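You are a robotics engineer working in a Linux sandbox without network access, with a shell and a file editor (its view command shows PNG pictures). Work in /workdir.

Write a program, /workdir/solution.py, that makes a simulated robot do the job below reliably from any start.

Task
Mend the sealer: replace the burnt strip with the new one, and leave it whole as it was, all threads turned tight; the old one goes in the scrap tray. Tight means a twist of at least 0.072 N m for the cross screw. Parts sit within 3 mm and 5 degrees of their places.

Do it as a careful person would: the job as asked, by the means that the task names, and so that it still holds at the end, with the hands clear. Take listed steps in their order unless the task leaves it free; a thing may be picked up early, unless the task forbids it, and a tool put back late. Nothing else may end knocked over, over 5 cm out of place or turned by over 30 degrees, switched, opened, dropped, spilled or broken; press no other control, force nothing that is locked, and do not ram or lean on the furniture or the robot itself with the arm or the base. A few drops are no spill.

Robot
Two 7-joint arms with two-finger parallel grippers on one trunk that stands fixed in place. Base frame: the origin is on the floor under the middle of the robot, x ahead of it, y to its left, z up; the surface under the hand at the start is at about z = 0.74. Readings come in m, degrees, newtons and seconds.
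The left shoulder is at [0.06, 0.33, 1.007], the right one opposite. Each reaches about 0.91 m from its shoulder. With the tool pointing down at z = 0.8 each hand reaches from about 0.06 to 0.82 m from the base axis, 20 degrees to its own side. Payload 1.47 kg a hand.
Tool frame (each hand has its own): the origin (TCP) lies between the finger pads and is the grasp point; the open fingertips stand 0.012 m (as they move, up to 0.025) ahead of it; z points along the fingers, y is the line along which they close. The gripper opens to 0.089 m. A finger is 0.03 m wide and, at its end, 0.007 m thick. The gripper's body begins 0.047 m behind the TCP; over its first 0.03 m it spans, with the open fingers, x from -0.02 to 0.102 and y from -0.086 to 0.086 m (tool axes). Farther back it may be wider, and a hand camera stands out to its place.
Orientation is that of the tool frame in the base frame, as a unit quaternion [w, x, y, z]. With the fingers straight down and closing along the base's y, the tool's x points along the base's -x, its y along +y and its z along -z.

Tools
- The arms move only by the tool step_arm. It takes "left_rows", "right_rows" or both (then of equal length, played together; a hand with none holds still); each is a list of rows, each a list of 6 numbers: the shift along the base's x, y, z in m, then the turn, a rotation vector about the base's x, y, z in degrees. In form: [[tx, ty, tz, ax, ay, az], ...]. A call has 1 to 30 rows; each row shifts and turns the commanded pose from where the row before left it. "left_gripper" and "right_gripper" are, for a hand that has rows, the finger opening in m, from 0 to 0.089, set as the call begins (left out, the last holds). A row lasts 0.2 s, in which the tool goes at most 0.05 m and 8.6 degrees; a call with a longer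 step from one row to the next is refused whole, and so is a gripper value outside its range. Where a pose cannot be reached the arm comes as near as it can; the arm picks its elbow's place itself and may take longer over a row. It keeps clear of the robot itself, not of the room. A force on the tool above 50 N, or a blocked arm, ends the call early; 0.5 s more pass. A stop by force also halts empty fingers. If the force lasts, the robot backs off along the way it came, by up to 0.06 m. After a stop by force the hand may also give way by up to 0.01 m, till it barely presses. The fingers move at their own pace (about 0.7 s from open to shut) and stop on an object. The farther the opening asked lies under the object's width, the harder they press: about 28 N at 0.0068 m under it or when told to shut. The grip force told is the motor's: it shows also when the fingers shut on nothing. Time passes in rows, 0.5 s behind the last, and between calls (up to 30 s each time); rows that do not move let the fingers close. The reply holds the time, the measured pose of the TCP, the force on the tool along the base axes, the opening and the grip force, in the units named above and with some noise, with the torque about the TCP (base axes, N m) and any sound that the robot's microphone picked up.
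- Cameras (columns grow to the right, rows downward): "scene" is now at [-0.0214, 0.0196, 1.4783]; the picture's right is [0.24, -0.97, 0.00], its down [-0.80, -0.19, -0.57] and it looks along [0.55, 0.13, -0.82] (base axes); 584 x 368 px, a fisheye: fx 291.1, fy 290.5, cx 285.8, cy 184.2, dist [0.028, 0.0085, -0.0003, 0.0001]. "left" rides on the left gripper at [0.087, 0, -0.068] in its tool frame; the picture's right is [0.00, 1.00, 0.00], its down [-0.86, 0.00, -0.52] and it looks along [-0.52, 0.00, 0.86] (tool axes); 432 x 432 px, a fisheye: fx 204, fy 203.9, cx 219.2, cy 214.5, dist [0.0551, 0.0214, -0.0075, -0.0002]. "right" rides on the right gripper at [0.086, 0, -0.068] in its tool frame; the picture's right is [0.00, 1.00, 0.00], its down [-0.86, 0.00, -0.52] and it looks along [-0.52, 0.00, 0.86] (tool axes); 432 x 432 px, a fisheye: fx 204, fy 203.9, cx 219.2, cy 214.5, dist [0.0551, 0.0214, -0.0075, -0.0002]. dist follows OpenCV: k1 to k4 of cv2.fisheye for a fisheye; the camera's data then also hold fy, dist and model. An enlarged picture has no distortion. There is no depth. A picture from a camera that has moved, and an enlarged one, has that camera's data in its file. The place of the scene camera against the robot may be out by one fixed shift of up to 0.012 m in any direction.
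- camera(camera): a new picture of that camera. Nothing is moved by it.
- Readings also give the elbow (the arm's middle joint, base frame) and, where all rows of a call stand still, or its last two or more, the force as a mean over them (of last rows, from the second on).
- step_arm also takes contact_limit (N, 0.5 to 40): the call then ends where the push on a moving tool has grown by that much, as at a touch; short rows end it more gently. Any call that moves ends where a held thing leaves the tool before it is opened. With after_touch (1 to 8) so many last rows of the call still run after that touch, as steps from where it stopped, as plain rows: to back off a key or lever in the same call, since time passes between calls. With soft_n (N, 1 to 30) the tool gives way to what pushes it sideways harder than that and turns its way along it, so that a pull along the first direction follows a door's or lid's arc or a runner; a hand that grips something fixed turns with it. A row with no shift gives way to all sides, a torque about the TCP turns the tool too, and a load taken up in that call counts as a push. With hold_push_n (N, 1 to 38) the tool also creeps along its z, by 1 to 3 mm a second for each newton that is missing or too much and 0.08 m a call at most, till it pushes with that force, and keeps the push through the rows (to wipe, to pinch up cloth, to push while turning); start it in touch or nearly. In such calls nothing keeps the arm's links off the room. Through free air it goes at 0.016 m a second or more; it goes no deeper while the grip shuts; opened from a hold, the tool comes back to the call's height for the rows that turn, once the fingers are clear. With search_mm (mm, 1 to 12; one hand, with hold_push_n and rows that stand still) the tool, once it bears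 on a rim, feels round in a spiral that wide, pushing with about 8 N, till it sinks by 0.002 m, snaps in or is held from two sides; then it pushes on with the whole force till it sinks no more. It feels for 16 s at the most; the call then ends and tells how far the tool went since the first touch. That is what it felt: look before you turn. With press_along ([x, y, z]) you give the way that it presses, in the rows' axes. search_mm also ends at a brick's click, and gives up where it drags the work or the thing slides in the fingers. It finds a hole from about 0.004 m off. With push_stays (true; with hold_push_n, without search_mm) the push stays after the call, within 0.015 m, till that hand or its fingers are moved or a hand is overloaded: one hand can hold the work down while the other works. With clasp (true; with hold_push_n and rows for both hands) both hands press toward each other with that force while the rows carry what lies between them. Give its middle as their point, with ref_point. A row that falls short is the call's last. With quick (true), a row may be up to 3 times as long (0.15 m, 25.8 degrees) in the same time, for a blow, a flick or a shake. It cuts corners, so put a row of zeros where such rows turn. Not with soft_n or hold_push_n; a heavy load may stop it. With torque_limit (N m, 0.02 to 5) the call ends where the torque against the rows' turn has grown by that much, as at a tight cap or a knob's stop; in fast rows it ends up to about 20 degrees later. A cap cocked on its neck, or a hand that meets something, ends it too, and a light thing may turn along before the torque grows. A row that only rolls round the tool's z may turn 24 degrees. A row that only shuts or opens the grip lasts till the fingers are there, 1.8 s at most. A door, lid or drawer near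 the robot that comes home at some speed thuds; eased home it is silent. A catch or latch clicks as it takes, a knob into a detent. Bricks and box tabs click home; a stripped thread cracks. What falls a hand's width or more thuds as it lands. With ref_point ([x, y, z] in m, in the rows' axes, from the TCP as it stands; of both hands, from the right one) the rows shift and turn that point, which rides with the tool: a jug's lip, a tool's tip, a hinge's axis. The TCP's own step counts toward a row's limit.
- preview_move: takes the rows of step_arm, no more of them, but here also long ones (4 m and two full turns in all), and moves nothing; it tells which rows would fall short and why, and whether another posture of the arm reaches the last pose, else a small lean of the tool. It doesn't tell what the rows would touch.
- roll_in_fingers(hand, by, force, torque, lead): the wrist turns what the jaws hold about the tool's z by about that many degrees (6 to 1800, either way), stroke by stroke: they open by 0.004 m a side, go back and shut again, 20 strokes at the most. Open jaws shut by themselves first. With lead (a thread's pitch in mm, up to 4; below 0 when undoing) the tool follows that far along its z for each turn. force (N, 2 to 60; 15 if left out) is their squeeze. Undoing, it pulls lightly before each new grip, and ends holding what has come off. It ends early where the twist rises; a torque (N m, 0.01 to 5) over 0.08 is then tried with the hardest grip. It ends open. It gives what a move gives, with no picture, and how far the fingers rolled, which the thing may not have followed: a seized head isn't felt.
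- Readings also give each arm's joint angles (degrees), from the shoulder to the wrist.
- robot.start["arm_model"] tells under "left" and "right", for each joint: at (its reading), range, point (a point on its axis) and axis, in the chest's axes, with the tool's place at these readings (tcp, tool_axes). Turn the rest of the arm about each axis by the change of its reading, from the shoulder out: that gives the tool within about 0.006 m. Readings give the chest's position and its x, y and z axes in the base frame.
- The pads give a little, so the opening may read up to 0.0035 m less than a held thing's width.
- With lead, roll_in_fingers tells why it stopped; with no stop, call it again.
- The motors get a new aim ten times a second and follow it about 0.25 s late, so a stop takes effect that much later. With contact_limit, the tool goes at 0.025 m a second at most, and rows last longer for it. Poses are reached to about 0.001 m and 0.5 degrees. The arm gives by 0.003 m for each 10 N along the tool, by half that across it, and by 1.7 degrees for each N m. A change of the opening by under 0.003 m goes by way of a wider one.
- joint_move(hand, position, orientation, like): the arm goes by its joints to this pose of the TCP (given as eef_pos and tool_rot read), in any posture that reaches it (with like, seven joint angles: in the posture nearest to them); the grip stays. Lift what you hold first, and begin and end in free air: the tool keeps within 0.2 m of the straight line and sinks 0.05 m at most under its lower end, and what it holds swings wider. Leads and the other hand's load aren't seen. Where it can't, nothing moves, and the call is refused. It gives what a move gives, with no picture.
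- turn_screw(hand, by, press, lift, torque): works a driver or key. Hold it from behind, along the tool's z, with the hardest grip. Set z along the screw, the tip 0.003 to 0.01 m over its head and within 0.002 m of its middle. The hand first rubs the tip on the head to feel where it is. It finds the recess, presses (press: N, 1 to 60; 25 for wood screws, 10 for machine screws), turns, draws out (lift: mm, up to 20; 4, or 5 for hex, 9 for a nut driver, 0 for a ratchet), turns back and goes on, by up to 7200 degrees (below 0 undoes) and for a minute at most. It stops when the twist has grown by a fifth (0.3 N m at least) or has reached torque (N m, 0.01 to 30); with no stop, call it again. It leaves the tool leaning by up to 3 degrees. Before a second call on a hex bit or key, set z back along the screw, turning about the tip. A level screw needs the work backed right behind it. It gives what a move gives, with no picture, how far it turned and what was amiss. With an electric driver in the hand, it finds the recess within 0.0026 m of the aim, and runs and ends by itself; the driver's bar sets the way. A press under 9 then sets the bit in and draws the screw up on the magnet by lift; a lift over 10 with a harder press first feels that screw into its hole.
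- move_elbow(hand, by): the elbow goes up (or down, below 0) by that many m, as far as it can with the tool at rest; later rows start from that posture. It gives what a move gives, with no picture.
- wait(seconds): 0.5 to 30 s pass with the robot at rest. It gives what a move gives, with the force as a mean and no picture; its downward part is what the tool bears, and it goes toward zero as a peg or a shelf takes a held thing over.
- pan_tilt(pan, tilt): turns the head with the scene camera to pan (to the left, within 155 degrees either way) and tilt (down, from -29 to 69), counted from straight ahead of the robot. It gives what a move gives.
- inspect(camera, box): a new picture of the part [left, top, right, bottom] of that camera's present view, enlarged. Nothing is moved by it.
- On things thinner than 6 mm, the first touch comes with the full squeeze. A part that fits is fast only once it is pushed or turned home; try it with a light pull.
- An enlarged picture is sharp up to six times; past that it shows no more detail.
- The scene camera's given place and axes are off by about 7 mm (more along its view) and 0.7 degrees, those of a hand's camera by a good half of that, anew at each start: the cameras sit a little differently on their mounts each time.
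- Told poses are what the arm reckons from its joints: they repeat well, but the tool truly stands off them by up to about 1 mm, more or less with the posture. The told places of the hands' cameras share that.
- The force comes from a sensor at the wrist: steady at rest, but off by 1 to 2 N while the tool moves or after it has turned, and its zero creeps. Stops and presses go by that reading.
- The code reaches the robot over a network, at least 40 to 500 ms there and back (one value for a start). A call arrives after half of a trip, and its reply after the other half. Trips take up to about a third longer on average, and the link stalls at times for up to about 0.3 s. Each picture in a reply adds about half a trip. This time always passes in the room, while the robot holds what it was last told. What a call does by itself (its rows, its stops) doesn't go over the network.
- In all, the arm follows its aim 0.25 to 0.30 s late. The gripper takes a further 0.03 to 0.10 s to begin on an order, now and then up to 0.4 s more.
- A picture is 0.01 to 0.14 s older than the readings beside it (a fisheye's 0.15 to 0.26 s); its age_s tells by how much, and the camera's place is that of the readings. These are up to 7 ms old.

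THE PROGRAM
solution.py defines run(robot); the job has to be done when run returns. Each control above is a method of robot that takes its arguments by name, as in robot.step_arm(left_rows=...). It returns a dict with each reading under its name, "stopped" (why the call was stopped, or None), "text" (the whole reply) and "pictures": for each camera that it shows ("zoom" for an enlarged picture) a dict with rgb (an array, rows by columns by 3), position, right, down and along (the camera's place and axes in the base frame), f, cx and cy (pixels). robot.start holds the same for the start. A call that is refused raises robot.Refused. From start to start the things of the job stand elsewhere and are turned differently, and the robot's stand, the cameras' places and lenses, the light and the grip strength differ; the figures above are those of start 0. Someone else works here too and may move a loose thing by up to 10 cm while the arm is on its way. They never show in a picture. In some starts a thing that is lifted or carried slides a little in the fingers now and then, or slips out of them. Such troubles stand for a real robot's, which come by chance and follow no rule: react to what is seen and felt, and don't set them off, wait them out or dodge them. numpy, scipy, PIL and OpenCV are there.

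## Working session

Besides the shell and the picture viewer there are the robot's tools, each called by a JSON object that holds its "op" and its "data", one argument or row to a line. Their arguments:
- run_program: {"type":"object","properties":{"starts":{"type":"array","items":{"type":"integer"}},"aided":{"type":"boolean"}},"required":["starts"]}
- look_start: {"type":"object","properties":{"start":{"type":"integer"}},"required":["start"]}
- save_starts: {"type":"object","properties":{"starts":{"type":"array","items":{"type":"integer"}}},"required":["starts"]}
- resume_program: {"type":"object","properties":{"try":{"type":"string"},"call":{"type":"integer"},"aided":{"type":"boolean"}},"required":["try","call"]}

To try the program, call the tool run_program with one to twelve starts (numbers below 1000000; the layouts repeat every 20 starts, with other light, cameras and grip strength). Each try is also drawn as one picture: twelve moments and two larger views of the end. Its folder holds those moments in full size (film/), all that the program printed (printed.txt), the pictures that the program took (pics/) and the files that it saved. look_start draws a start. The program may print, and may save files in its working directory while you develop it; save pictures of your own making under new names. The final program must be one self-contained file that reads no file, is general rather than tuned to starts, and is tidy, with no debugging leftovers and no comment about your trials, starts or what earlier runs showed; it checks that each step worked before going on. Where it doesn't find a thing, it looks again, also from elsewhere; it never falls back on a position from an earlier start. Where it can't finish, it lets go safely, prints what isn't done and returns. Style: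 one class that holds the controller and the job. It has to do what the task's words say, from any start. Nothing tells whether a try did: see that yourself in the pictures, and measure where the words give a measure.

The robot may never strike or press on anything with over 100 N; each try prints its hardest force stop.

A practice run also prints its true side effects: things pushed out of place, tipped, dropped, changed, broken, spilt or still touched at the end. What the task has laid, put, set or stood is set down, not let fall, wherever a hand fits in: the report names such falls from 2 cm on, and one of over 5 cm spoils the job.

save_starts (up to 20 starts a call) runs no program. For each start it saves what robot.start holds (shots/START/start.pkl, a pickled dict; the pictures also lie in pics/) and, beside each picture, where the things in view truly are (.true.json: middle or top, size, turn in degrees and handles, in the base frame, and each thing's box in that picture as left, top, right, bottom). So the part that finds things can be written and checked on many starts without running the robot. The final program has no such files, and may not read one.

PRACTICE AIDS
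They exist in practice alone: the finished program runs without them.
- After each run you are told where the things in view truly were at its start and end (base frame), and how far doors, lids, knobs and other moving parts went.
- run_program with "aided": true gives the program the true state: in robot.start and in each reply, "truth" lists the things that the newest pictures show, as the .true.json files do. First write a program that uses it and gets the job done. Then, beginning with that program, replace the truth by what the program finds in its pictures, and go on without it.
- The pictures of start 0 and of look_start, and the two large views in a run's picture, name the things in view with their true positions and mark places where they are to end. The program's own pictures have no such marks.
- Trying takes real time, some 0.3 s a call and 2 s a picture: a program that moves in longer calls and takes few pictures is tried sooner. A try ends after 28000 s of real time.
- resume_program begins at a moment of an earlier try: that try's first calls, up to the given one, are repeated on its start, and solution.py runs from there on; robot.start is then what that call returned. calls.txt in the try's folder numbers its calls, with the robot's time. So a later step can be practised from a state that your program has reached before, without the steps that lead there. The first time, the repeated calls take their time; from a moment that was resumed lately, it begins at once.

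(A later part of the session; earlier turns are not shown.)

```bash
cd /workdir && for s in 186 187 188 189 190 191; do echo == $s; grep -E "JAM|FAILED|TROUBLE|SLIP" runs/037_start$s/log.txt | cut -c1-170; done
```

```text
== 186
 303    595 JAM spell -400.0 press 10 lift 4 -> -4.0 the twist has grown [-0.5 -0.7  0.4] -0.01 [(-148.0, 0)]
 306    598 JAM   twist left -15 went -15.1 free [-0.9  0.2  0.4] 0.0 [(-156.0, 0)]
 309    602 JAM   twist left 45 went 19.0 STOP [-0.7  0.5  0.5] -0.02 [(-147.0, 0)]
 312    607 JAM   twist left -45 went -45.2 free [1.  0.7 0.1] -0.01 [(177.0, 0)]
 315    614 JAM   twist left 75 went 75.1 free [-0.8 -0.6 -0.3] 0.0 [(-113.0, 0)]
 335    688 JAM spell -400.0 press 10 lift 4 -> -399.0  [ 1.9 -1.2 -1.2] -0.01 [(-50.0, 0)]
 355    769 JAM spell -433.9069521876159 press 10 lift 4 -> -384.0 it comes no further out [-0.1 -0.2 -1.1] 0.02 [(-172.0, 0)]
 375    844 JAM spell -400.0 press 10 lift 4 -> -398.0 it comes no further out [ 1.1 -0.6 -1.3] 0.0 [(18.0, 0)]
 395    923 JAM spell -447.56693413374506 press 10 lift 4 -> -383.0 it comes no further out [-0.2  0.1 -0.6] -0.01 [(-82.0, 0)]
 415    997 JAM spell -400.0 press 10 lift 4 -> -399.0 it comes no further out [ 0.9 -1.5 -0.6] 0.0 [(108.0, 0)]
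 435   1030 JAM spell -400.0 press 10 lift 4 -> 0.0 the twist has grown [-0.4 -0.1  0.3] 0.0 [(96.0, 0)]
 438   1033 JAM   twist left 30 went 3.8 STOP [ 0.3 -0.4  0.1] -0.05 [(96.0, 0)]
 439   1035 JAM   rise left 1.2 z 980.5 [ 0.2 -0.3 -2.4] -0.03
 442   1037 JAM   twist left 30 went 1.5 STOP [-0.1  0.1 -0.9] -0.03 [(96.0, 0)]
 443   1039 JAM   rise left -1.2 z 980.5 [-0.1 -0.2  2.5] -0.02
 446   1042 JAM   twist left -15 went -15.0 free [-0.2 -0.7  2.9] 0.0 [(83.0, 0)]
 449   1046 JAM   twist left 45 went 44.9 free [-0.4 -0.2  3.4] -0.01 [(128.0, 0)]
 469   1119 JAM spell -551.1012177111006 press 10 lift 4 -> -483.0 it comes no further out [ 0.1 -0.2 -1. ] -0.01 [(6.0, 0)]
 543   1234 SLIP right screw induced [ -68.74 -278.84   44.81    0.08    0.24    0.1 ]
 543   1234 TROUBLE the right screw slipped out of the fingers
== 187
 282    562 JAM spell -1230.3913719309035 press 3 lift 4 -> 0.0 the bit has found no recess [0.8 1.1 1.8] 0.0 [(-97.0, 0)]
 303    639 JAM spell -874.8998847480736 press 10 lift 9 -> -441.0  [-0.1  0.1 -2.9] 0.0 [(18.0, 0)]
 324    726 JAM spell -506.02186114553683 press 3 lift 4 -> -384.0 it comes no further out [ 0.1 -0.2 -1.5] 0.0 [(-73.0, 0)]
 345    803 JAM spell -400.0 press 10 lift 4 -> -398.0 it comes no further out [-0.6 -1.   2.1] 0.01 [(113.0, 0)]
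 365    840 JAM spell -400.0 press 10 lift 4 -> 0.0 the twist has grown [-0.2  0.1  1.1] 0.0 [(97.0, 0)]
 381    866 JAM  gripped [-1.8 -0.6  0. ] -0.01
 382    867 JAM   rise right 1.8 z 847.3 [-0.2 -0.7 -0.3] -0.01
 382    867 JAM  FINGERS free
 383    869 JAM   rise right -2.0000000000000018 z 845.2 [-0.1  0.3 -0.7] 0.0
 408    920 JAM spell -400.0 press 10 lift 4 -> -44.0 the twist has grown [-1.  -0.9  1.9] 0.0 [(150.0, 0)]
 411    923 JAM   twist left 30 went 5.2 STOP [ 0.2 -0.1  0.3] -0.02 [(151.0, 0)]
 412    925 JAM   rise left 1.2 z 981.4 [ 0.1  0.2 -0.7] -0.02
 415    929 JAM   twist left 30 went 30.0 free [-0.2  0.2 -1.6] 0.01 [(151.0, 0)]
 435    969 JAM spell -400.0 press 10 lift 4 -> -3.0 the twist has grown [-1.1 -0.2  3.4] 0.01 [(149.0, 0)]
 438    972 JAM   twist left -15 went -14.9 free [-1.   0.8  0.4] -0.01 [(140.0, 0)]
 441    976 JAM   twist left 45 went 21.9 STOP [-1.   0.   0.5] -0.13 [(151.0, 0)]
 444    981 JAM   twist left -45 went -45.0 free [ 0.3 -0.2 -0.5] 0.01 [(116.0, 0)]
 447    988 JAM   twist left 75 went 74.9 free [-0.2 -0.3  1.3] 0.0 [(-174.0, 0)]
 468   1065 JAM spell -400.0 press 3 lift 4 -> -399.0 it comes no further out [-0.1 -0.4  1.2] 0.01 [(93.0, 0)]
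 488   1100 JAM spell -1089.0905640961878 press 3 lift 4 -> -3.0 the twist has grown [-0.3 -0.1  1.3] 0.01 [(81.0, 0)]
 504   1126 JAM  gripped [ 0.  -0.1  0.1] 0.0
 505   1128 JAM   rise right 1.8 z 843.7 [ 1.   0.4 -5.4] 0.0
 506   1130 JAM   twist right 7 went 7.1 free [-0.4  0.4 -0.1] 0.01 
 507   1131 JAM   then [-0.3  0.1 -0.1] 0.01
 507   1131 JAM  FINGERS free
 508   1133 JAM   rise right -1.5999999999999348 z 844.2 [-0.3  0.9 -0.2] 0.0
== 188
 280    568 JAM spell -973.1861805305973 press 10 lift 4 -> -483.0  [ 0.  -0.5 -0.9] 0.0 [(-158.0, 0)]
 300    648 JAM spell -400.0 press 3 lift 4 -> 0.0 the bit has found no recess [-1.   0.1  2.3] 0.01 [(-17.0, 0)]
 320    682 JAM spell -400.0 press 10 lift 4 -> 0.0 the twist has grown [ 0.  -0.9 -0.4] 0.0 [(-16.0, 0)]
 323    685 JAM   twist left 30 went 6.7 STOP [-0.8  0.5  0.3] -0.02 [(-15.0, 0)]
 324    687 JAM   rise left 1.2 z 981.4 [-0.5  0.4 -2.8] -0.03
 327    689 JAM   twist left 30 went 2.0 STOP [-0.8  0.5 -0.9] -0.02 [(-15.0, 0)]
 328    691 JAM   rise left -1.2 z 981.4 [0.5 0.4 2.7] -0.04
 331    694 JAM   twist left -15 went -15.0 free [ 1.1 -0.1  3. ] 0.01 [(-28.0, 0)]
 334    699 JAM   twist left 45 went 44.9 free [-0.6  0.8  4.1] 0.0 [(17.0, 0)]
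 354    783 JAM spell -1156.2533287520803 press 10 lift 9 -> -441.0  [ 0.2 -0.1 -1. ] 0.0 [(-175.0, 0)]
 375    845 JAM spell -1393.054633431987 press 10 lift 4 -> -171.0 the bit has left its recess [-0.3  0.   0.6] 0.01 [(-44.0, 0)]
 442    976 JAM spell -400.0 press 3 lift 4 -> 0.0 the twist has grown [0.1 0.6 0.3] 0.0 [(-44.0, 0)]
 458   1001 JAM  gripped [-2.5  0.1  0. ] 0.03
 459   1003 JAM   rise right 1.8 z 847.8 [-0.2  0.  -0.3] -0.01
 459   1003 JAM  FINGERS free
 460   1005 JAM   rise right -2.0999999999999908 z 845.8 [0.  0.2 0.2] 0.0
 485   1084 JAM spell -1224.4350732490284 press 10 lift 4 -> -483.0 it comes no further out [-0.1 -0.3 -0.9] 0.0 [(172.0, 0)]
 506   1162 JAM spell -1293.6056278565675 press 10 lift 9 -> -453.0  [ 0.3 -0.3 -1.2] 0.0 [(-9.0, 0)]
 527   1242 JAM spell -400.0 press 10 lift 4 -> -399.0 it comes no further out [ 1.3 -0.2 -0.9] 0.01 [(-174.0, 0)]
 600   1355 SLIP right screw induced [ -24.85 -178.51   45.8    -0.      0.08    0.07]
 600   1355 TROUBLE the right screw slipped out of the fingers
 666   1483 TROUBLE the right screw lies out of reach
 675   1548 TROUBLE the right screw lies out of reach
 675   1548 FAILED T drop the right screw lies out of reach
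== 189
 282    554 JAM spell -1001.8273423979294 press 10 lift 4 -> -61.0  [ 0.   0.  -1.2] -0.02 [(-168.0, 0)]
 303    629 JAM spell -705.0796493965261 press 10 lift 9 -> -634.0  [ 0.1  0.4 -1. ] -0.02 [(104.0, 0)]
 324    705 JAM spell -1144.574522186601 press 10 lift 9 -> -514.0  [0.2 0.2 0.1] -0.01 [(11.0, 0)]
 345    758 JAM spell -400.0 press 10 lift 4 -> -58.0 the twist has grown [0.8 0.4 0.2] 0.0 [(97.0, 0)]
 348    761 JAM   twist left -15 went -14.7 free [-0.6  1.2  0. ] 0.01 [(87.0, 0)]
 351    766 JAM   twist left 45 went 44.6 free [ 1.  -0.1 -0.7] 0.0 [(127.0, 0)]
 371    805 JAM spell -400.0 press 10 lift 4 -> -4.0 the twist has grown [-0.8 -0.5  0.8] 0.0 [(-137.0, 0)]
 387    830 JAM  gripped [-0.5 -0.1  0.1] 0.0
 388    832 JAM   rise right 1.8 z 847.5 [0.  0.1 0. ] 0.0
 388    832 JAM  FINGERS free
 389    834 JAM   rise right -2.0000000000000018 z 846.5 [-0.1  0.   0.1] 0.0
 415    916 JAM spell -400.0 press 10 lift 4 -> -398.0 it comes no further out [ 0.4 -0.7 -1.4] 0.0 [(24.0, 0)]
 435    955 JAM spell -400.0 press 3 lift 4 -> 0.0 the twist has grown [-0.6  0.4  1.1] -0.01 [(57.0, 0)]
 438    958 JAM   twist left -15 went -14.7 free [ 0.3  0.5 -1.3] 0.0 [(57.0, 0)]
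 441    962 JAM   twist left 45 went 19.2 STOP [-0.1  0.7  0.5] -0.05 [(57.0, 0)]
 444    967 JAM   twist left -45 went -45.1 free [-0.3  0.  -1.4] -0.01 [(57.0, 0)]
 447    974 JAM   twist left 75 went 75.1 free [-0.3 -1.2 -1.4] 0.0 [(57.0, 0)]
 467   1010 JAM spell -427.98953655192366 press 10 lift 4 -> -5.0 the twist has grown [-0.8 -0.9  0.4] 0.0 [(56.0, 0)]
 470   1013 JAM   twist left 30 went 6.2 STOP [-0.7 -0.2  0.3] -0.04 [(57.0, 0)]
 471   1015 JAM   rise left 1.2 z 980.3 [ 0.1 -0.1 -2.3] -0.02
 474   1017 JAM   twist left 30 went 0.8 STOP [-0.6  0.2 -1.4] -0.05 [(57.0, 0)]
 475   1019 JAM   rise left -1.2 z 980.3 [-0.5  0.6  2.3] -0.05
 478   1022 JAM   twist left -15 went -15.2 free [-0.6 -0.2  2.5] 0.0 [(44.0, 0)]
 481   1027 JAM   twist left 45 went 45.1 free [0.  0.4 2.9] 0.01 [(88.0, 0)]
 501   1091 JAM spell -400.0 press 10 lift 9 -> -51.0 the bit has found no recess [ 0.4  0.2 -0.8] 0.0 [(-79.0, 0)]
 521   1160 JAM spell -400.0 press 10 lift 4 -> -398.0  [ 0.6 -0.6 -1.2] 0.0 [(-79.0, 0)]
 541   1200 JAM spell -400.0 press 3 lift 4 -> -63.0 the twist has grown [-0.1  0.1  0.3] 0.0 [(-79.0, 0)]
 557   1225 JAM  gripped [ 1.4 -0.3  0.4] -0.03
 558   1226 JAM   rise right 1.8 z 846.5 [ 0.8  0.8 -2.9] -0.02
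 559   1229 JAM   twist right 7 went 7.1 free [ 0.  -0.1 -0.2] 0.0 
 560   1230 JAM   then [ 0.  -0.1 -0.2] 0.0
 560   1230 JAM  FINGERS free
 561   1232 JAM   rise right -1.7000000000000348 z 846.5 [ 0.1 -0.5  1.1] 0.0
 586   1313 JAM spell -400.0 press 10 lift 4 -> -399.0  [ 0.1 -0.4 -0.9] -0.01 [(-42.0, 0)]
 660   1419 TROUBLE the right screw does not come free
 768   1585 SLIP right screw induced [ -54.02 -248.33   44.6    -0.      0.41    0.08]
 768   1585 TROUBLE the right screw slipped out of the fingers
 821   1656 TROUBLE the right screw lies out of reach
 821   1656 FAILED T drop the right screw lies out of reach
== 190
 302    626 JAM spell -820.182441587589 press 10 lift 9 -> -442.0  [-0.4  0.2 -0.5] -0.01 [(-3.0, 0)]
 322    666 JAM spell -434.25812614842675 press 3 lift 4 -> 0.0 the twist has grown [-0.2  0.6  1.1] 0.0 [(-2.0, 0)]
 325    669 JAM   twist left 30 went 6.7 STOP [ 0.2 -0.1  0. ] -0.03 [(0.0, 0)]
 326    670 JAM   rise left 1.2 z 980.1 [ 0.2  0.  -2.5] -0.03
 329    673 JAM   twist left 30 went 1.4 STOP [-0.4  0.1 -1.4] -0.02 [(0.0, 0)]
 330    674 JAM   rise left -1.2 z 980.1 [-0.5  0.1  2. ] -0.03
 333    677 JAM   twist left -15 went -14.7 free [-0.2  0.2  3.1] -0.01 [(-13.0, 0)]
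 336    682 JAM   twist left 45 went 44.7 free [-0.6  0.   3.2] 0.0 [(31.0, 0)]
 356    769 JAM spell -488.447807479273 press 10 lift 4 -> -111.0  [-0.3 -0.2 -0.9] 0.01 [(-11.0, 0)]
 376    845 JAM spell -400.0 press 10 lift 9 -> -399.0  [ 0.6 -0.5 -1. ] 0.0 [(104.0, 0)]
 396    880 JAM spell -400.0 press 3 lift 4 -> 0.0 the twist has grown [0.1 0.2 0.5] 0.01 [(88.0, 0)]
 399    883 JAM   twist left -15 went -14.9 free [-0.2  0.3 -0.2] -0.01 [(79.0, 0)]
 402    888 JAM   twist left 45 went 44.9 free [-0.9  0.1  0.1] 0.0 [(118.0, 0)]
 422    964 JAM spell -400.0 press 10 lift 4 -> -399.0 it comes no further out [ 0.5 -1.  -1.3] -0.01 [(-50.0, 0)]
 442   1053 JAM spell -400.0 press 10 lift 9 -> -362.0  [-0.3 -0.7 -0.4] -0.02 [(173.0, 0)]
 462   1134 JAM spell -446.009249445709 press 3 lift 4 -> -384.0 it comes no further out [ 0.  -0.5 -1.5] 0.0 [(76.0, 0)]
 482   1214 JAM spell -400.0 press 10 lift 9 -> -398.0  [ 0.4 -1.3 -0.4] 0.0 [(-131.0, 0)]
 556   1326 SLIP right screw induced [ -43.77 -221.2    45.4     0.     -0.08   -0.1 ]
 556   1326 TROUBLE the right screw slipped out of the fingers
 609   1446 TROUBLE the right screw lies out of reach
 639   1520 TROUBLE the right screw lies out of reach
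 639   1520 FAILED T drop the right screw lies out of reach
== 191
 284    602 JAM spell -1170.4258786854637 press 10 lift 9 -> -441.0  [-0.2 -0.2 -1.6] -0.02 [(-163.0, 0)]
 305    686 JAM spell -465.4233664487727 press 10 lift 4 -> -119.0 the twist has grown [ 0.5  0.6 -0.2] 0.0 [(113.0, 0)]
 321    713 JAM  gripped [ 1.7 -0.8  0. ] -0.01
 322    715 JAM   rise right 1.8 z 846.2 [ 0.7  0.2 -2.5] -0.01
 323    717 JAM   twist right 7 went 6.8 free [-0.1  0.1 -0.3] 0.0 
 324    718 JAM   then [ 0.3  0.  -0.4] 0.0
 324    718 JAM  FINGERS free
 325    720 JAM   rise right -1.6999999999999238 z 846.5 [-0.2  0.3 -0.4] 0.0
 351    804 JAM spell -400.0 press 3 lift 4 -> -399.0 it comes no further out [ 0.  -0.4 -1.1] 0.0 [(-82.0, 0)]
 371    846 JAM spell -400.0 press 10 lift 9 -> 0.0 the twist has grown [-0.4 -1.5 -0.3] 0.0 [(-97.0, 0)]
 374    849 JAM   twist left -15 went -15.0 free [-1.2 -1.1  0.4] 0.01 [(-107.0, 0)]
 377    854 JAM   twist left 45 went 45.2 free [ 0.5 -2.  -0.7] 0.0 [(-67.0, 0)]
 397    933 JAM spell -424.0176128000238 press 10 lift 9 -> 0.0 the bit has found no recess [-0.5  0.4  4.6] 0.0 [(67.0, 6)]
 418   1006 JAM spell -400.0 press 10 lift 4 -> -242.0 the twist has grown [ 0.1  1.6 -0.1] -0.01 [(-72.0, 0)]
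 421   1009 JAM   twist left 30 went 6.9 STOP [ 0.1  0.3 -0.1] -0.07 [(-70.0, 0)]
 422   1011 JAM   rise left 1.2 z 980.6 [ 0.3 -0.1 -2.7] -0.06
 425   1014 JAM   twist left 30 went 0.6 STOP [-0.5  0.2 -0.7] -0.06 [(-70.0, 0)]
 426   1016 JAM   rise left -1.2 z 980.6 [-0.6  0.3  2.6] -0.06
 429   1019 JAM   twist left -15 went -14.9 free [-0.9  0.   3.2] 0.0 [(-83.0, 0)]
 432   1024 JAM   twist left 45 went 45.0 free [-0.5  0.4  2.8] 0.02 [(-39.0, 0)]
 452   1061 JAM spell -400.0 press 10 lift 4 -> 0.0 the twist has grown [-0.4 -0.5  1. ] 0.01 [(-46.0, 0)]
 468   1087 JAM  gripped [ 0.1 -0.5  0.3] 0.01
 469   1089 JAM   rise right 1.8 z 846.4 [ 0.7  0.2 -2.4] 0.01
 470   1091 JAM   twist right 7 went 7.1 free [ 0.1 -0.2 -0.9] -0.01 
 471   1092 JAM   then [ 0.2 -0.3 -0.9] -0.01
 471   1092 JAM  FINGERS free
 472   1094 JAM   rise right -1.7000000000000348 z 846.6 [ 0.2 -0.1 -0.3] 0.0
 497   1187 JAM spell -784.4614089884326 press 10 lift 9 -> -444.0  [-0.3  0.1 -0.8] -0.01 [(-179.0, 0)]
 517   1262 JAM spell -400.0 press 10 lift 4 -> -398.0 it comes no further out [ 1.6 -1.1 -1.2] 0.0 [(-16.0, 0)]
 593   1381 TROUBLE the right screw does not come free
 700   1556 TROUBLE the right screw does not come free
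 807   1732 TROUBLE the right screw does not come free
 807   1732 FAILED T drop the right screw does not come free
```

```bash
cd /workdir && sed -n 1,520p job.py
```

```text
# ---------------------------------------------------------------- the job

BOARD_TOP, TABLE_TOP = 0.752, 0.74
SIDE = {"left": 1, "right": -1}
OTHER = {"left": "right", "right": "left"}
DOWN = turn(y=180)
POSTURE = [20, -30, -20, 120, -10, 80, -70]
TWIST = 0.12
TRIES = 6

# How far a thing may lie from where it is believed to be (mm, degrees): as a rule, and at most.
# The axes are the thing's own with z up, or the tool's if it is held.
AT_REST = (4, 4, 0.7, 0.25, 0, 3), (15, 15, 0, 0, 0, 9)
ASKEW = (4, 4, 4, 2, 4, 3), (14, 14, 16, 12, 0, 6)
STEADY = (1.2, 1.2, 0.5, 0.12, 0, 0.15), (3, 3, 0, 0, 0, 0)
IN_HOLE = (0.4, 0.4, 3, 0, 0, 0), (0, 0, 5, 0, 0, 0)
FROM_AFAR = (10, 10, 10, 0.7, 0.7, 3), (40, 24, 0, 0, 0, 5)
IN_FINGERS = (3, 0.4, 0.6, 0.7, 2, 0.7), (12, 0, 12, 3, 10, 3)
END_ON = (3, 0.4, 0.3, 1.5, 4, 0), (5, 0, 0, 3, 10, 0)
SLIPPING = (5, 0.4, 5, 1.5, 5, 0.7), (25, 0, 35, 0, 40, 0)

# Where things are laid down meanwhile: x and y (mm) and the turn, in the sealer's axes.
PARKING = {"pin": (-20, 275, -90), "arm": (-105, 0, 0), "cover": (140, -180, 0), "driver": (-110, -380, 0),
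           "new strip": (-155, 0, 0), "burnt strip": (-155, 0, 0), "left screw": (90, 0, 0), "right screw": (90, 0, 0)}

# How the parts go in (mm): the last stretch, how short of its end and how far off they may seem, and the way to a wall.
FITTING = {"strip": ((0, 0, 10), 3.3, 2.5, (0, 0, 0)), "cover": ((0, 0, 13), 3.3, 2.5, (0, 0, 0)),
           "screw": ((0, 0, 10), 2.3, 6.5, (0, 0, 0)), "arm": ((0, 0, 28), 3.3, 5.5, (0, 5, 0)),
           "pin": ((0, -48, 0), 2.0, 2.3, (0, 0, 0))}
FEELING = [0.55 * k ** 0.5 * np.array([np.cos(2.4 * k), np.sin(2.4 * k)]) for k in range(14)]
BENEATH = {"pin": "arm", "cover": "new strip", "left screw": "cover"}

# The driver: where the hands meet over the sealer, the left and the right hand's grip on it, and its tip.
MEETING = shift(0.085, -0.02, 0.94) @ turn(z=180) @ turn(x=-45)
FROM_BEHIND = shift(y=-24 * MM) @ turn(x=-90) @ turn(z=180)
BY_NECK = shift(0, 38 * MM, 16 * MM) @ turn(z=-90) @ DOWN
BIT = shift(y=152.5 * MM)


class Job:
    """Holds the controller and does the job. A step that goes wrong raises RuntimeError and is tried anew."""

    def __init__(self, robot):
        self.robot = robot
        self.things = {name: SimpleNamespace(name=name, kind=model, doubt=STEADY if name == "body" else AT_REST,
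                                             pose=None, last=None, rested=None, bound=None,
                                             hand=None, grip=None, width=0, proper=True, balked=0)
                       for name, model in KINDS.items()}
        self.reading, self.tool, self.settled = {}, {}, True
        self.offset = {hand: np.zeros(3) for hand in SIDE}
        self.note(robot.start)
        self.aim = dict(self.tool)
        self.cameras = {name: make_view(picture) for name, picture in robot.start["pictures"].items()}
        self.mount = {hand: inv(self.tool[hand]) @ self.cameras[hand]["told"] for hand in SIDE}
        self.shoulder = {hand: np.add(robot.start["chest position"], robot.start["arm_model"][hand]["point"][0])
                         for hand in SIDE}
        self.correction = {}
        self.threaded = {"right screw": False, "left screw": False}
        self.misses = 0
        self.blocked = []
        self.pans = cycle((0, 14, -14))
        self.anchor = self.driver_home = None

    def steps(self):
        return [("find the sealer", self.find_sealer),
                ("pull the hinge pin", lambda: self.park("left", "pin", "left")),
                ("lift off the arm", lambda: self.park("left", "arm", "left")),
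                ("find the tools", self.find_tools),
                ("undo the right screw", lambda: self.undo("right screw")),
                ("undo the left screw", lambda: self.undo("left screw")),
                ("lay the driver down", self.put_driver_back),
                ("take out the right screw", lambda: self.take_out("right screw")),
                ("take out the left screw", lambda: self.take_out("left screw")),
                ("lift off the cover", lambda: self.park("right", "cover", "right")),
                ("lay the burnt strip in the scrap tray", self.scrap),
                ("set the new strip on its pegs", lambda: self.install("left", "new strip")),
                ("set the cover on", lambda: self.install("right", "cover")),
                ("set the left screw in", lambda: self.install("right", "left screw")),
                ("set the right screw in", lambda: self.install("right", "right screw")),
                ("tighten the left screw", lambda: self.tighten("left screw")),
                ("tighten the right screw", lambda: self.tighten("right screw")),
                ("put the driver back", self.put_driver_back),
                ("set the arm in its fork", lambda: self.install("left", "arm")),
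                ("push the hinge pin in", lambda: self.install("left", "pin")),
                ("clear the hands", self.clear_hands)]

    def run(self):
        steps = self.steps()
        for number, (title, step) in enumerate(steps):
            trouble = self.attempt(title, step)
            if trouble:
                self.let_go()
                print(f"Gave up: {trouble}. Not done: {'; '.join(title for title, _ in steps[number:])}.")
                return
        print("The sealer is mended.")

    def attempt(self, title, step):
        """Tries a step a few times; gives the last trouble, or None once it has worked."""
        trouble = None
        for _ in range(TRIES):
            try:
                if trouble:
                    self.recover()
                step()
                return None
            except (RuntimeError, self.robot.Refused) as error:
                trouble = str(error)
                print(f"Trying to {title}: {trouble}.")
        return trouble

    # ------------------------------------------------------------ the controller

    def call(self, control, **arguments):
        reply = getattr(self.robot, control)(**arguments)
        self.note(reply)
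        return reply

    def note(self, reply):
        """Takes in the readings, and notices a thing that has left the fingers."""
        self.reading.update({key: value for key, value in reply.items() if key != "pictures"})
        for hand in SIDE:
            if hand + "_eef_pos" in reply:
                pose = shift(*reply[hand + "_eef_pos"] + self.offset[hand])
                pose[:3, :3] = Rotation.from_quat(np.roll(reply[hand + "_tool_rot"], -1)).as_matrix()
                self.set_tool(hand, pose)
                thing = self.held(hand)
                if thing and self.opening(hand) < 0.45 * thing.width:
                    self.lose(thing)

    def set_tool(self, hand, pose):
        self.tool[hand] = pose
        thing = self.held(hand)
        if thing:
            thing.pose = pose @ inv(thing.grip)

    def held(self, hand):
        return next((thing for thing in self.things.values() if thing.hand == hand), None)

    def lose(self, thing):
        thing.last, thing.pose, thing.hand, thing.doubt = thing.pose, None, None, AT_REST

    def opening(self, hand):
        return self.reading[hand + "_opening"] / MM

    def act(self, side, control, **arguments):
        """A call that moves one hand; it must not cost either hand what it holds."""
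        held = [thing for thing in self.things.values() if thing.hand]
        reply = self.call(control, **arguments)
        self.settled = control == "wait"
        if reply["stopped"] or control not in ("step_arm", "wait") or "hold_push_n" in arguments:
            self.aim[side] = self.tool[side]
        for thing in held:
            if not thing.hand:
                raise RuntimeError(f"the {thing.name} slipped out of the fingers")
        return reply

    def stay(self, hand, **options):
        self.act(hand, "step_arm", **{hand + "_rows": [[0.0] * 6]}, **options)

    def set_fingers(self, hand, opening):
        self.stay(hand, **{hand + "_gripper": min(opening, 89) * MM})

    def spin(self, hand, goal):
        """The turn to the goal: the long way round where the wrist cannot go the short one."""
        short = rotvec(goal @ inv(self.aim[hand]))
        now = self.swivel(hand, self.aim[hand])
        now += 360 * round((self.reading[hand + "_joint angles"][6] - POSTURE[6] - now) / 360)
        wound = abs(SIDE[hand] * (self.swivel(hand, goal) - now) - short[2]) > 180
        return short - 360 * unit(short) if wound and abs(short[2]) > 0.8 * np.linalg.norm(short) > 20 else short

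    def glide(self, hand, goal, pace=0.03, touch=None, exact=True):
        """A straight move by rows of 'pace' m. With 'touch' (N) it tells whether a touch has ended it.

        Rows count from the commanded pose, which the tool follows in small jumps; so that pose is tracked.
        """
        way, spin = goal[:3, 3] - self.aim[hand][:3, 3], self.spin(hand, goal)
        count = int(max(np.linalg.norm(way) / pace, np.linalg.norm(spin) / min(400 * pace, 7))) + 1
        row = [float(value) for value in np.r_[way, spin] / count]
        options = {"contact_limit": touch} if touch else {}
        for done in range(0, count, 30):
            stop = self.act(hand, "step_arm", **{hand + "_rows": [row] * min(30, count - done)}, **options)["stopped"]
            if stop and "held thing" in stop:
                return self.glide(hand, goal, pace, touch, exact)
            if stop and touch and "force" in stop:
                return True
            if stop:
                raise RuntimeError(f"the {hand} arm stopped ({stop})")
        miss = apart(goal, self.tool[hand])
        if np.linalg.norm(miss[:3]) > 6 or np.linalg.norm(miss[3:]) > 4:
            self.aim[hand] = self.tool[hand]
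            if exact:
                raise RuntimeError(f"the {hand} arm fell short of its aim")
        else:
            self.aim[hand] = nudge(goal, 0.25 * miss)
        return False

    def pull(self, hand, goal):
        """A slow move with a limited force, tried a few times; tells whether it got there."""
        return not all(self.glide(hand, goal, 0.004, touch=13, exact=False) for _ in range(3))

    def back_off(self, hand, by):
        if not self.pull(hand, self.aim[hand] @ shift(z=-by)):
            raise RuntimeError(f"the {hand} hand is held fast")

    def bumps(self, points, margin, but=()):
        return any(touches(apply(inv(thing.pose), points), thing.kind.form, margin) for thing in self.things.values()
                   if thing.pose is not None and thing.name not in but)

    def travel(self, hand, goal):
        """Goes to the goal on a straight line, whose ends are raised no more than it takes to clear everything."""
        start, thing = self.aim[hand], self.held(hand)
        points = filling(gripper(self.opening(hand), camera=True))
        if thing:
            points = np.vstack([points, apply(inv(thing.grip), filling(thing.kind.form))])
        way, spin = goal[:3, 3] - start[:3, 3], self.spin(hand, goal)

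        def clear(heights):
            for share in np.linspace(0, 1, 3 + int(np.linalg.norm(way) / 0.02 + np.linalg.norm(spin) / 8)):
                pose = turn(*spin * share) @ start
                pose[:3, 3] = *(start[:2, 3] + way[:2] * share), np.interp(share, (0, 1), heights)
                placed = apply(pose, points)
                if placed[:, 2].min() < BOARD_TOP + 0.04 or self.bumps(placed, 0.012, [thing.name] if thing else []):
                    return False
            return True

        if np.linalg.norm(way[:2]) > 0.004 or np.linalg.norm(spin) > 3:
            heights = np.array([start[2, 3], goal[2, 3]])
            while heights.min() < 1.15 and not clear(heights):
                heights = np.maximum(heights, heights.min() + 0.01)
            if heights[0] > start[2, 3]:
                self.glide(hand, raised(start, heights[0] - start[2, 3]), 0.015)
            self.glide(hand, raised(goal, heights[1] - goal[2, 3]))
        if np.abs(apart(self.aim[hand], goal)).max() > 0.7 and self.glide(hand, goal, 0.005, touch=8):
            raise RuntimeError(f"the {hand} hand has met something on its way")

    def relax(self, hand, goal):
        """Travels to a goal in free air, and there brings the elbow back if it has wandered."""
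        self.travel(hand, goal)
        if abs(self.reading[hand + "_joint angles"][0] - POSTURE[0]) > 22:
            like = [*POSTURE[:6], float(POSTURE[6] + self.swivel(hand, goal))]
            quaternion = np.roll(Rotation.from_matrix(goal[:3, :3]).as_quat(), 1).tolist()
            with suppress(self.robot.Refused):
                self.act(hand, "joint_move", hand=hand, position=goal[:3, 3].tolist(), orientation=quaternion, like=like)

    def unwind(self, hand):
        """Relaxes an arm high over the board if its shoulder has turned far."""
        if abs(self.reading[hand + "_joint angles"][0] - 30) > 60:
            self.relax(hand, self.on_board(-40, 150 * SIDE[hand], 90 * SIDE[hand], 340) @ DOWN)

    def stand_by(self, hand):
        """Takes an empty hand out of the way."""
        if not self.held(hand):
            self.relax(hand, shift(0.33, 0.5 * SIDE[hand], 1.05) @ turn(z=90 * SIDE[hand]) @ DOWN)

    @staticmethod
    def swivel(hand, pose):
        """How far the wrist has to turn from its usual stand, in which the camera is on the inner side."""
        return (SIDE[hand] * heading(pose) + 40) % 360 - 130

    def reaches(self, hand, pose):
        x, y, z = apply(pose, (0, 0, -0.27)) - self.shoulder[hand]
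        return (np.hypot(x, y) > 0.195 and np.linalg.norm([x, y, max(z, 0.2)]) < 0.72
                and -SIDE[hand] * y < min(2.7 * x, 0.63) and -100 < self.swivel(hand, pose) < 200)

    def on_board(self, x, y, angle=0.0, z=0.0):
        """A pose on the board, from mm and degrees in the sealer's axes."""
        return self.things["body"].pose @ shift(x * MM, y * MM, (z - DECK_HEIGHT) * MM) @ turn(z=angle)

    def over_board(self, points, margin=0):
        """Which of the points lie over the board, that many mm from its edge."""
        places, (low, high) = apply(inv(self.things["body"].pose), points)[:, :2] / MM, np.transpose(BOARD)
        return ((places > low + margin) & (places < high - margin)).all(1)

    def sunk(self, thing, pose, share):
        """Tells whether a thing, shrunk to that share, would reach into the board, the table or another thing."""
        points = apply(pose, filling(thing.kind.form, share))
        floor = np.where(self.over_board(points), BOARD_TOP, TABLE_TOP) - 0.003
        return (points[:, 2] < floor).any() or self.bumps(points, -0.001, [thing.name])

    # ------------------------------------------------------------ seeing

    def camera_pose(self, camera):
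        told = self.tool[camera] @ self.mount[camera] if camera in SIDE else self.cameras[camera]["told"]
        return nudge(told, self.correction.get(camera, np.zeros(6)))

    def snap(self, camera, point=None, size=None):
        """A picture: the whole view, or an enlarged one of 'size' m round a point (None if out of view)."""
        if not self.settled:
            self.act(camera, "wait", seconds=0.5)
        if point is None:
            view = self.cameras[camera] = make_view(self.call("camera", camera=camera)["pictures"][camera])
        else:
            whole, near = self.cameras[camera], apply(inv(self.camera_pose(camera)), point)
            middle, (rows, columns) = project(whole, near), whole["image"].shape[:2]
            if near[2] < 0.02 or not inside(whole, middle, 8):
                return None
            half = np.clip(whole["lens"]["f"] * size / 2 / np.linalg.norm(near), 30, 0.33 * rows)
            middle = np.clip(middle, half, (columns - half, rows - half))
            box = [int(value) for value in np.r_[middle - half, middle + half]]
            view = make_view(self.call("inspect", camera=camera, box=box)["pictures"]["zoom"])
        if camera in SIDE:
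            view["told"] = shift(*self.offset[camera]) @ view["told"]
            self.set_tool(camera, view["told"] @ inv(self.mount[camera]))
        view["pose"] = self.camera_pose(camera)
        view["hands"] = [(gripper(self.opening(hand), hand != camera), self.tool[hand]) for hand in SIDE]
        return view

    def covers(self, view, but, margin=0.0):
        """What may hide a thing in a view: the hands and the other things."""
        others = [(thing.kind.form, thing.pose, margin - 0.3 * MM) for thing in self.things.values()
                  if thing.pose is not None and thing is not but]
        hands = [(form, pose, margin + 0.3 * MM) for form, pose in view["hands"]]
        return [(form, inv(view["pose"]) @ pose, grown) for form, pose, grown in hands + others]

    def look(self, hand, *things):
        """Enlarged pictures of the things' telling spots, and the whole view if a thing is long."""
        views = [self.snap(hand)] if any(len(thing.kind.spots) > 1 for thing in things) else []
        palm = gripper(89)["solids"][:1]
        for thing in things:
            for *spot, size in thing.kind.spots:
                point = apply(thing.pose, np.multiply(spot, MM))
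                if not hidden(apply(inv(self.tool[hand]), [point]), self.mount[hand][:3, 3], palm, 0)[0]:
                    views.append(self.snap(hand, point, size * MM))
        return [view for view in views if view]

    def match(self, thing, views, doubt, span):
        """The pose near the believed one in which a thing best matches the views, and its mark.

        A picture tells depth poorly, so a thing whose height is well known keeps it, and its tilt.
        """
        terms = [(view, thing.kind.form, inv(view["pose"]) @ thing.pose, self.covers(view, thing)) for view in views]
        axes = ((2, 1, 0), (0, 2, 1), (0, 1, 2))[np.abs(thing.pose[2, :3]).argmax()]
        if thing.hand:
            axes = np.abs(thing.grip[:3, :3]).argmax(1)
        order = np.r_[axes, np.add(axes, 3)]
        by, mark = best_nudge(terms, np.take(doubt, order), np.take(span, order),
                              *(0.88, 0.12) if thing.hand else (SURE, 0.05))
        pose = thing.pose @ by
        if doubt[2] < 1 and not thing.hand:
            pose[:3, :3] = (turn(z=rotvec(pose @ inv(thing.pose))[2]) @ thing.pose)[:3, :3]
            pose[2, 3] = thing.pose[2, 3]
        return pose, mark

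    def measure(self, thing, views, doubt=None, least=PASSABLE):
        """Brings a thing's pose up to date; tells whether it was seen. Even the sealer may have been shifted."""
        pose, mark = self.match(thing, views, *doubt or thing.doubt)
        if mark < least:
            if thing.name == "body" and not doubt and self.measure(thing, views, AT_REST, SURE):
                self.anchor = thing.pose
                return True
            return False
        if thing.hand:
            thing.grip = inv(pose) @ self.tool[thing.hand]
        self.move(thing, pose)
        return True

    def check_grip(self, thing, views):
        """Measures a held thing and tells whether it was seen. One that has slid far needs a new grip."""
        if self.measure(thing, views):
            return True
        thing.proper = False
        return self.measure(thing, views, SLIPPING, SURE)

    def move(self, thing, pose):
        """Corrects a thing's pose; what is on the sealer or fixed beside it follows the sealer's."""
        if thing.name == "body":
            for name in PLACES:
                part = self.things[name]
                if not part.hand and self.in_place(part, 7):
                    part.pose = pose @ inv(thing.pose) @ part.pose
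            self.things["fixtures"].pose = pose
        thing.pose = pose

    def in_place(self, thing, within):
        if thing.pose is None:
            return False
        place = self.things["body"].pose @ PLACES[thing.name]
        ways = either_way(place) if thing.kind.grip[3] == 0 else [place]
        offs = [np.linalg.norm(np.reshape(apart(way, thing.pose), (2, 3)), axis=1) for way in ways]
        return any(off[0] < within and off[1] < 2 + within for off in offs)

    def guesses(self, thing, views, supports):
        """Where the views suggest that a thing lies on one of the supports: its footing there, likeliest first."""
        model, found = thing.kind, []
        cell = np.clip(min((half for _, half, _, _ in model.paint), default=0) / 6, 1.5, 4)
        for support, area in supports:
            for view in filter(None, views):
                level, covers = raised(support, model.top * MM), self.covers(view, thing, min(0.6 * model.top, 5) * MM)
                found += [(score, support @ shift(x, y) @ turn(z=angle))
                          for score, x, y, angle in sightings(view, model.paint, level, area, cell, covers)]
        found.sort(key=lambda one: -one[0])
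        footings = [footing for score, footing in found if score > max(0.45, 0.6 * found[0][0])]
        return [footing for rank, footing in enumerate(footings)
                if all(np.abs(apart(better, footing)).max() > 4 for better in footings[:rank])][:5]

    def settle(self, thing, footing, lie, eye):
        """How a thing that seems from the eye to have that footing would come to rest on what is beneath it."""
        ray = eye - raised(footing, thing.kind.top * MM)[:3, 3]
        poses = (shift(*ray * (height - footing[2, 3]) / ray[2]) @ footing @ turn(x=tilt) @ lie
                 for height in np.arange(TABLE_TOP, BOARD_TOP + 0.12, 0.003)
                 for tilt in (0, 5, -5, 10, -10, 16, -16, 24, -24, 34, -34))
        return next((pose for pose in poses if not self.sunk(thing, pose, 1.0)), footing @ lie)

    def haunts(self, thing):
        """Where a thing lay before and where it was bound for; the pin may also stick half in the hinge."""
        poses = [pose for pose in (thing.rested, thing.bound) if pose is not None]
        if thing.name == "pin":
            poses.append(self.things["body"].pose @ PLACES["pin"] @ shift(y=-25 * MM))
        return poses

    def expected(self, thing, pose):
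        return any(np.linalg.norm(apart(known, pose)[:3]) < 13 and known[:3, 2] @ pose[:3, 2] > 0.85
                   for known in self.haunts(thing))

    def notions(self, thing, hand, point):
        """How a thing may lie near a point, likeliest first: each time a few rival poses, and their doubt.

        It may be at one of its haunts, or wherever something looks like it. Once it has been handled,
        it may also lie on the sealer, beside the board, on its side or askew.
        """
        model, handled, eye = thing.kind, thing.rested is not None, self.camera_pose(hand)[:3, 3]
        known = [pose for pose in self.haunts(thing) if np.linalg.norm((pose[:3, 3] - point)[:2]) < 0.15]
        yield from (([pose], AT_REST) for pose in known)
        views = [self.snap(hand, point + (x, y, 0), 0.2) for x in (-0.07, 0.07) for y in (-0.07, 0.07)
                 ] if model.length < 30 else [self.snap(hand)]
        supports = [(self.on_board(0, 0), BOARD), (self.things["body"].pose, DECK)][:1 + handled]
        footings, lies = self.guesses(thing, views, supports), model.lies + model.upsets * handled
        yield from (([footing @ lie for lie in lies], AT_REST) for footing in footings)
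        if handled:
            beside = [footing for footing in self.guesses(thing, views, [(shift(z=TABLE_TOP - BOARD_TOP) @ supports[0][0], TABLE)])[:2]
                      if not self.over_board([footing[:3, 3]], 10)[0]]
            yield from (([footing @ lie for lie in lies], AT_REST) for footing in beside)
            yield from (([pose], ASKEW) for pose in known)
            for footing in footings[:2] + beside[:1]:
                yield [self.settle(thing, footing, lie, eye) for lie in lies], ASKEW

    def spot(self, thing, hand, point):
        """Looks for a thing under a hand, near a point; tells whether it was found."""
        best = None, FOUND, AT_REST
        try:
            for poses, doubt in self.notions(thing, hand, point):
                view, fits = self.snap(hand, poses[0][:3, 3], (1.3 * thing.kind.length + 50) * MM), []
                for thing.pose in poses:
                    pose, mark = self.match(thing, [view] if view else [], *doubt)
                    fits.append((pose, mark - 0.1 * (len(fits) >= len(thing.kind.lies))))
                thing.pose, mark = max(fits, key=lambda fit: fit[1])
                if mark > 0.4:
                    pose, mark = self.match(thing, self.look(hand, thing), *doubt)
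                    if mark > best[1] and (self.expected(thing, pose) or not self.sunk(thing, pose, 0.6)):
                        best = pose, mark, doubt
                if best[1] >= SURE:
                    break
        finally:
            thing.pose, _, thing.doubt = best
        return thing.pose is not None

    def places_to_look(self, thing):
        """Where a thing was last, where the head's camera suspects it, and then the whole board."""
        if thing.last is not None:
            yield thing.last
        if any(colour in COLOURS for colour, *_ in thing.kind.paint):
            self.clear_hands()
            yield from self.guesses(thing, self.overview(), [(self.on_board(0, 0), TABLE)])[:3]
        yield from (self.on_board(x, y) for x in (-100, 110) for y in (300, 100, -100, -300))

    def overview(self):
        return [self.snap("scene", (0.45, y, BOARD_TOP), 0.62) for y in (0.02, -0.23, 0.27)]

    def search(self, thing):
        """Finds a thing whose place is not known, with a hand's camera from above."""
        if thing.pose is not None:
            return
        self.free_hands()
        for place in self.places_to_look(thing):
            spot = np.clip(apart(self.things["body"].pose, place)[:2], (-120, -380), (110, 330))
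            point = self.on_board(*spot)[:3, 3]
            goals = {hand: shift(*point + (0, 0, 0.24)) @ turn(z=90 * side) @ DOWN for hand, side in SIDE.items()}
            hand = min(SIDE, key=lambda one: (not self.reaches(one, goals[one]), one not in self.correction,
                                              -SIDE[one] * point[1]))
            self.prepare(hand)
            self.travel(hand, goals[hand])
            if self.opening(hand) < 45:
                self.set_fingers(hand, 70)
            if self.spot(thing, hand, point):
                return
        raise RuntimeError(f"the {thing.name} is nowhere to be seen")

    def find_sealer(self):
        sealer, body = self.things["sealer"], self.things["body"]
        for thing in self.things.values():
            thing.pose = None
        self.clear_hands()
        self.call("pan_tilt", pan=next(self.pans), tilt=56)
        self.snap("scene")
        found = []
        for footing in self.guesses(sealer, self.overview(), [(shift(z=BOARD_TOP), ((200, 850), (-500, 500)))])[:2]:
            view = self.snap("scene", footing[:3, 3], 0.48)
            for lie in sealer.kind.lies if view else ():
                sealer.pose = footing @ lie
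                found.append(self.match(sealer, [view], *FROM_AFAR))
        sealer.pose = None
        pose, mark = max(found, key=lambda one: one[1], default=(None, 0))
        if mark < 0.35:
            raise RuntimeError("the sealer is nowhere to be seen")
        body.pose = shift(*pose[:2, 3], BOARD_TOP) @ turn(z=heading(pose)) @ body.kind.lies[0]
        for name in set(PLACES) - {"new strip"}:
            self.things[name].pose = body.pose @ PLACES[name]
        self.move(body, body.pose)
        self.prepare("left")
        for name in PLACES:
            self.things[name].rested = self.things[name].pose
        self.search(self.things["new strip"])

    def find_tools(self):
        self.prepare("right")
        for name in ("tray", "driver", "left holder", "right holder"):
            self.search(self.things[name])
        self.driver_home = self.things["driver"].pose
```

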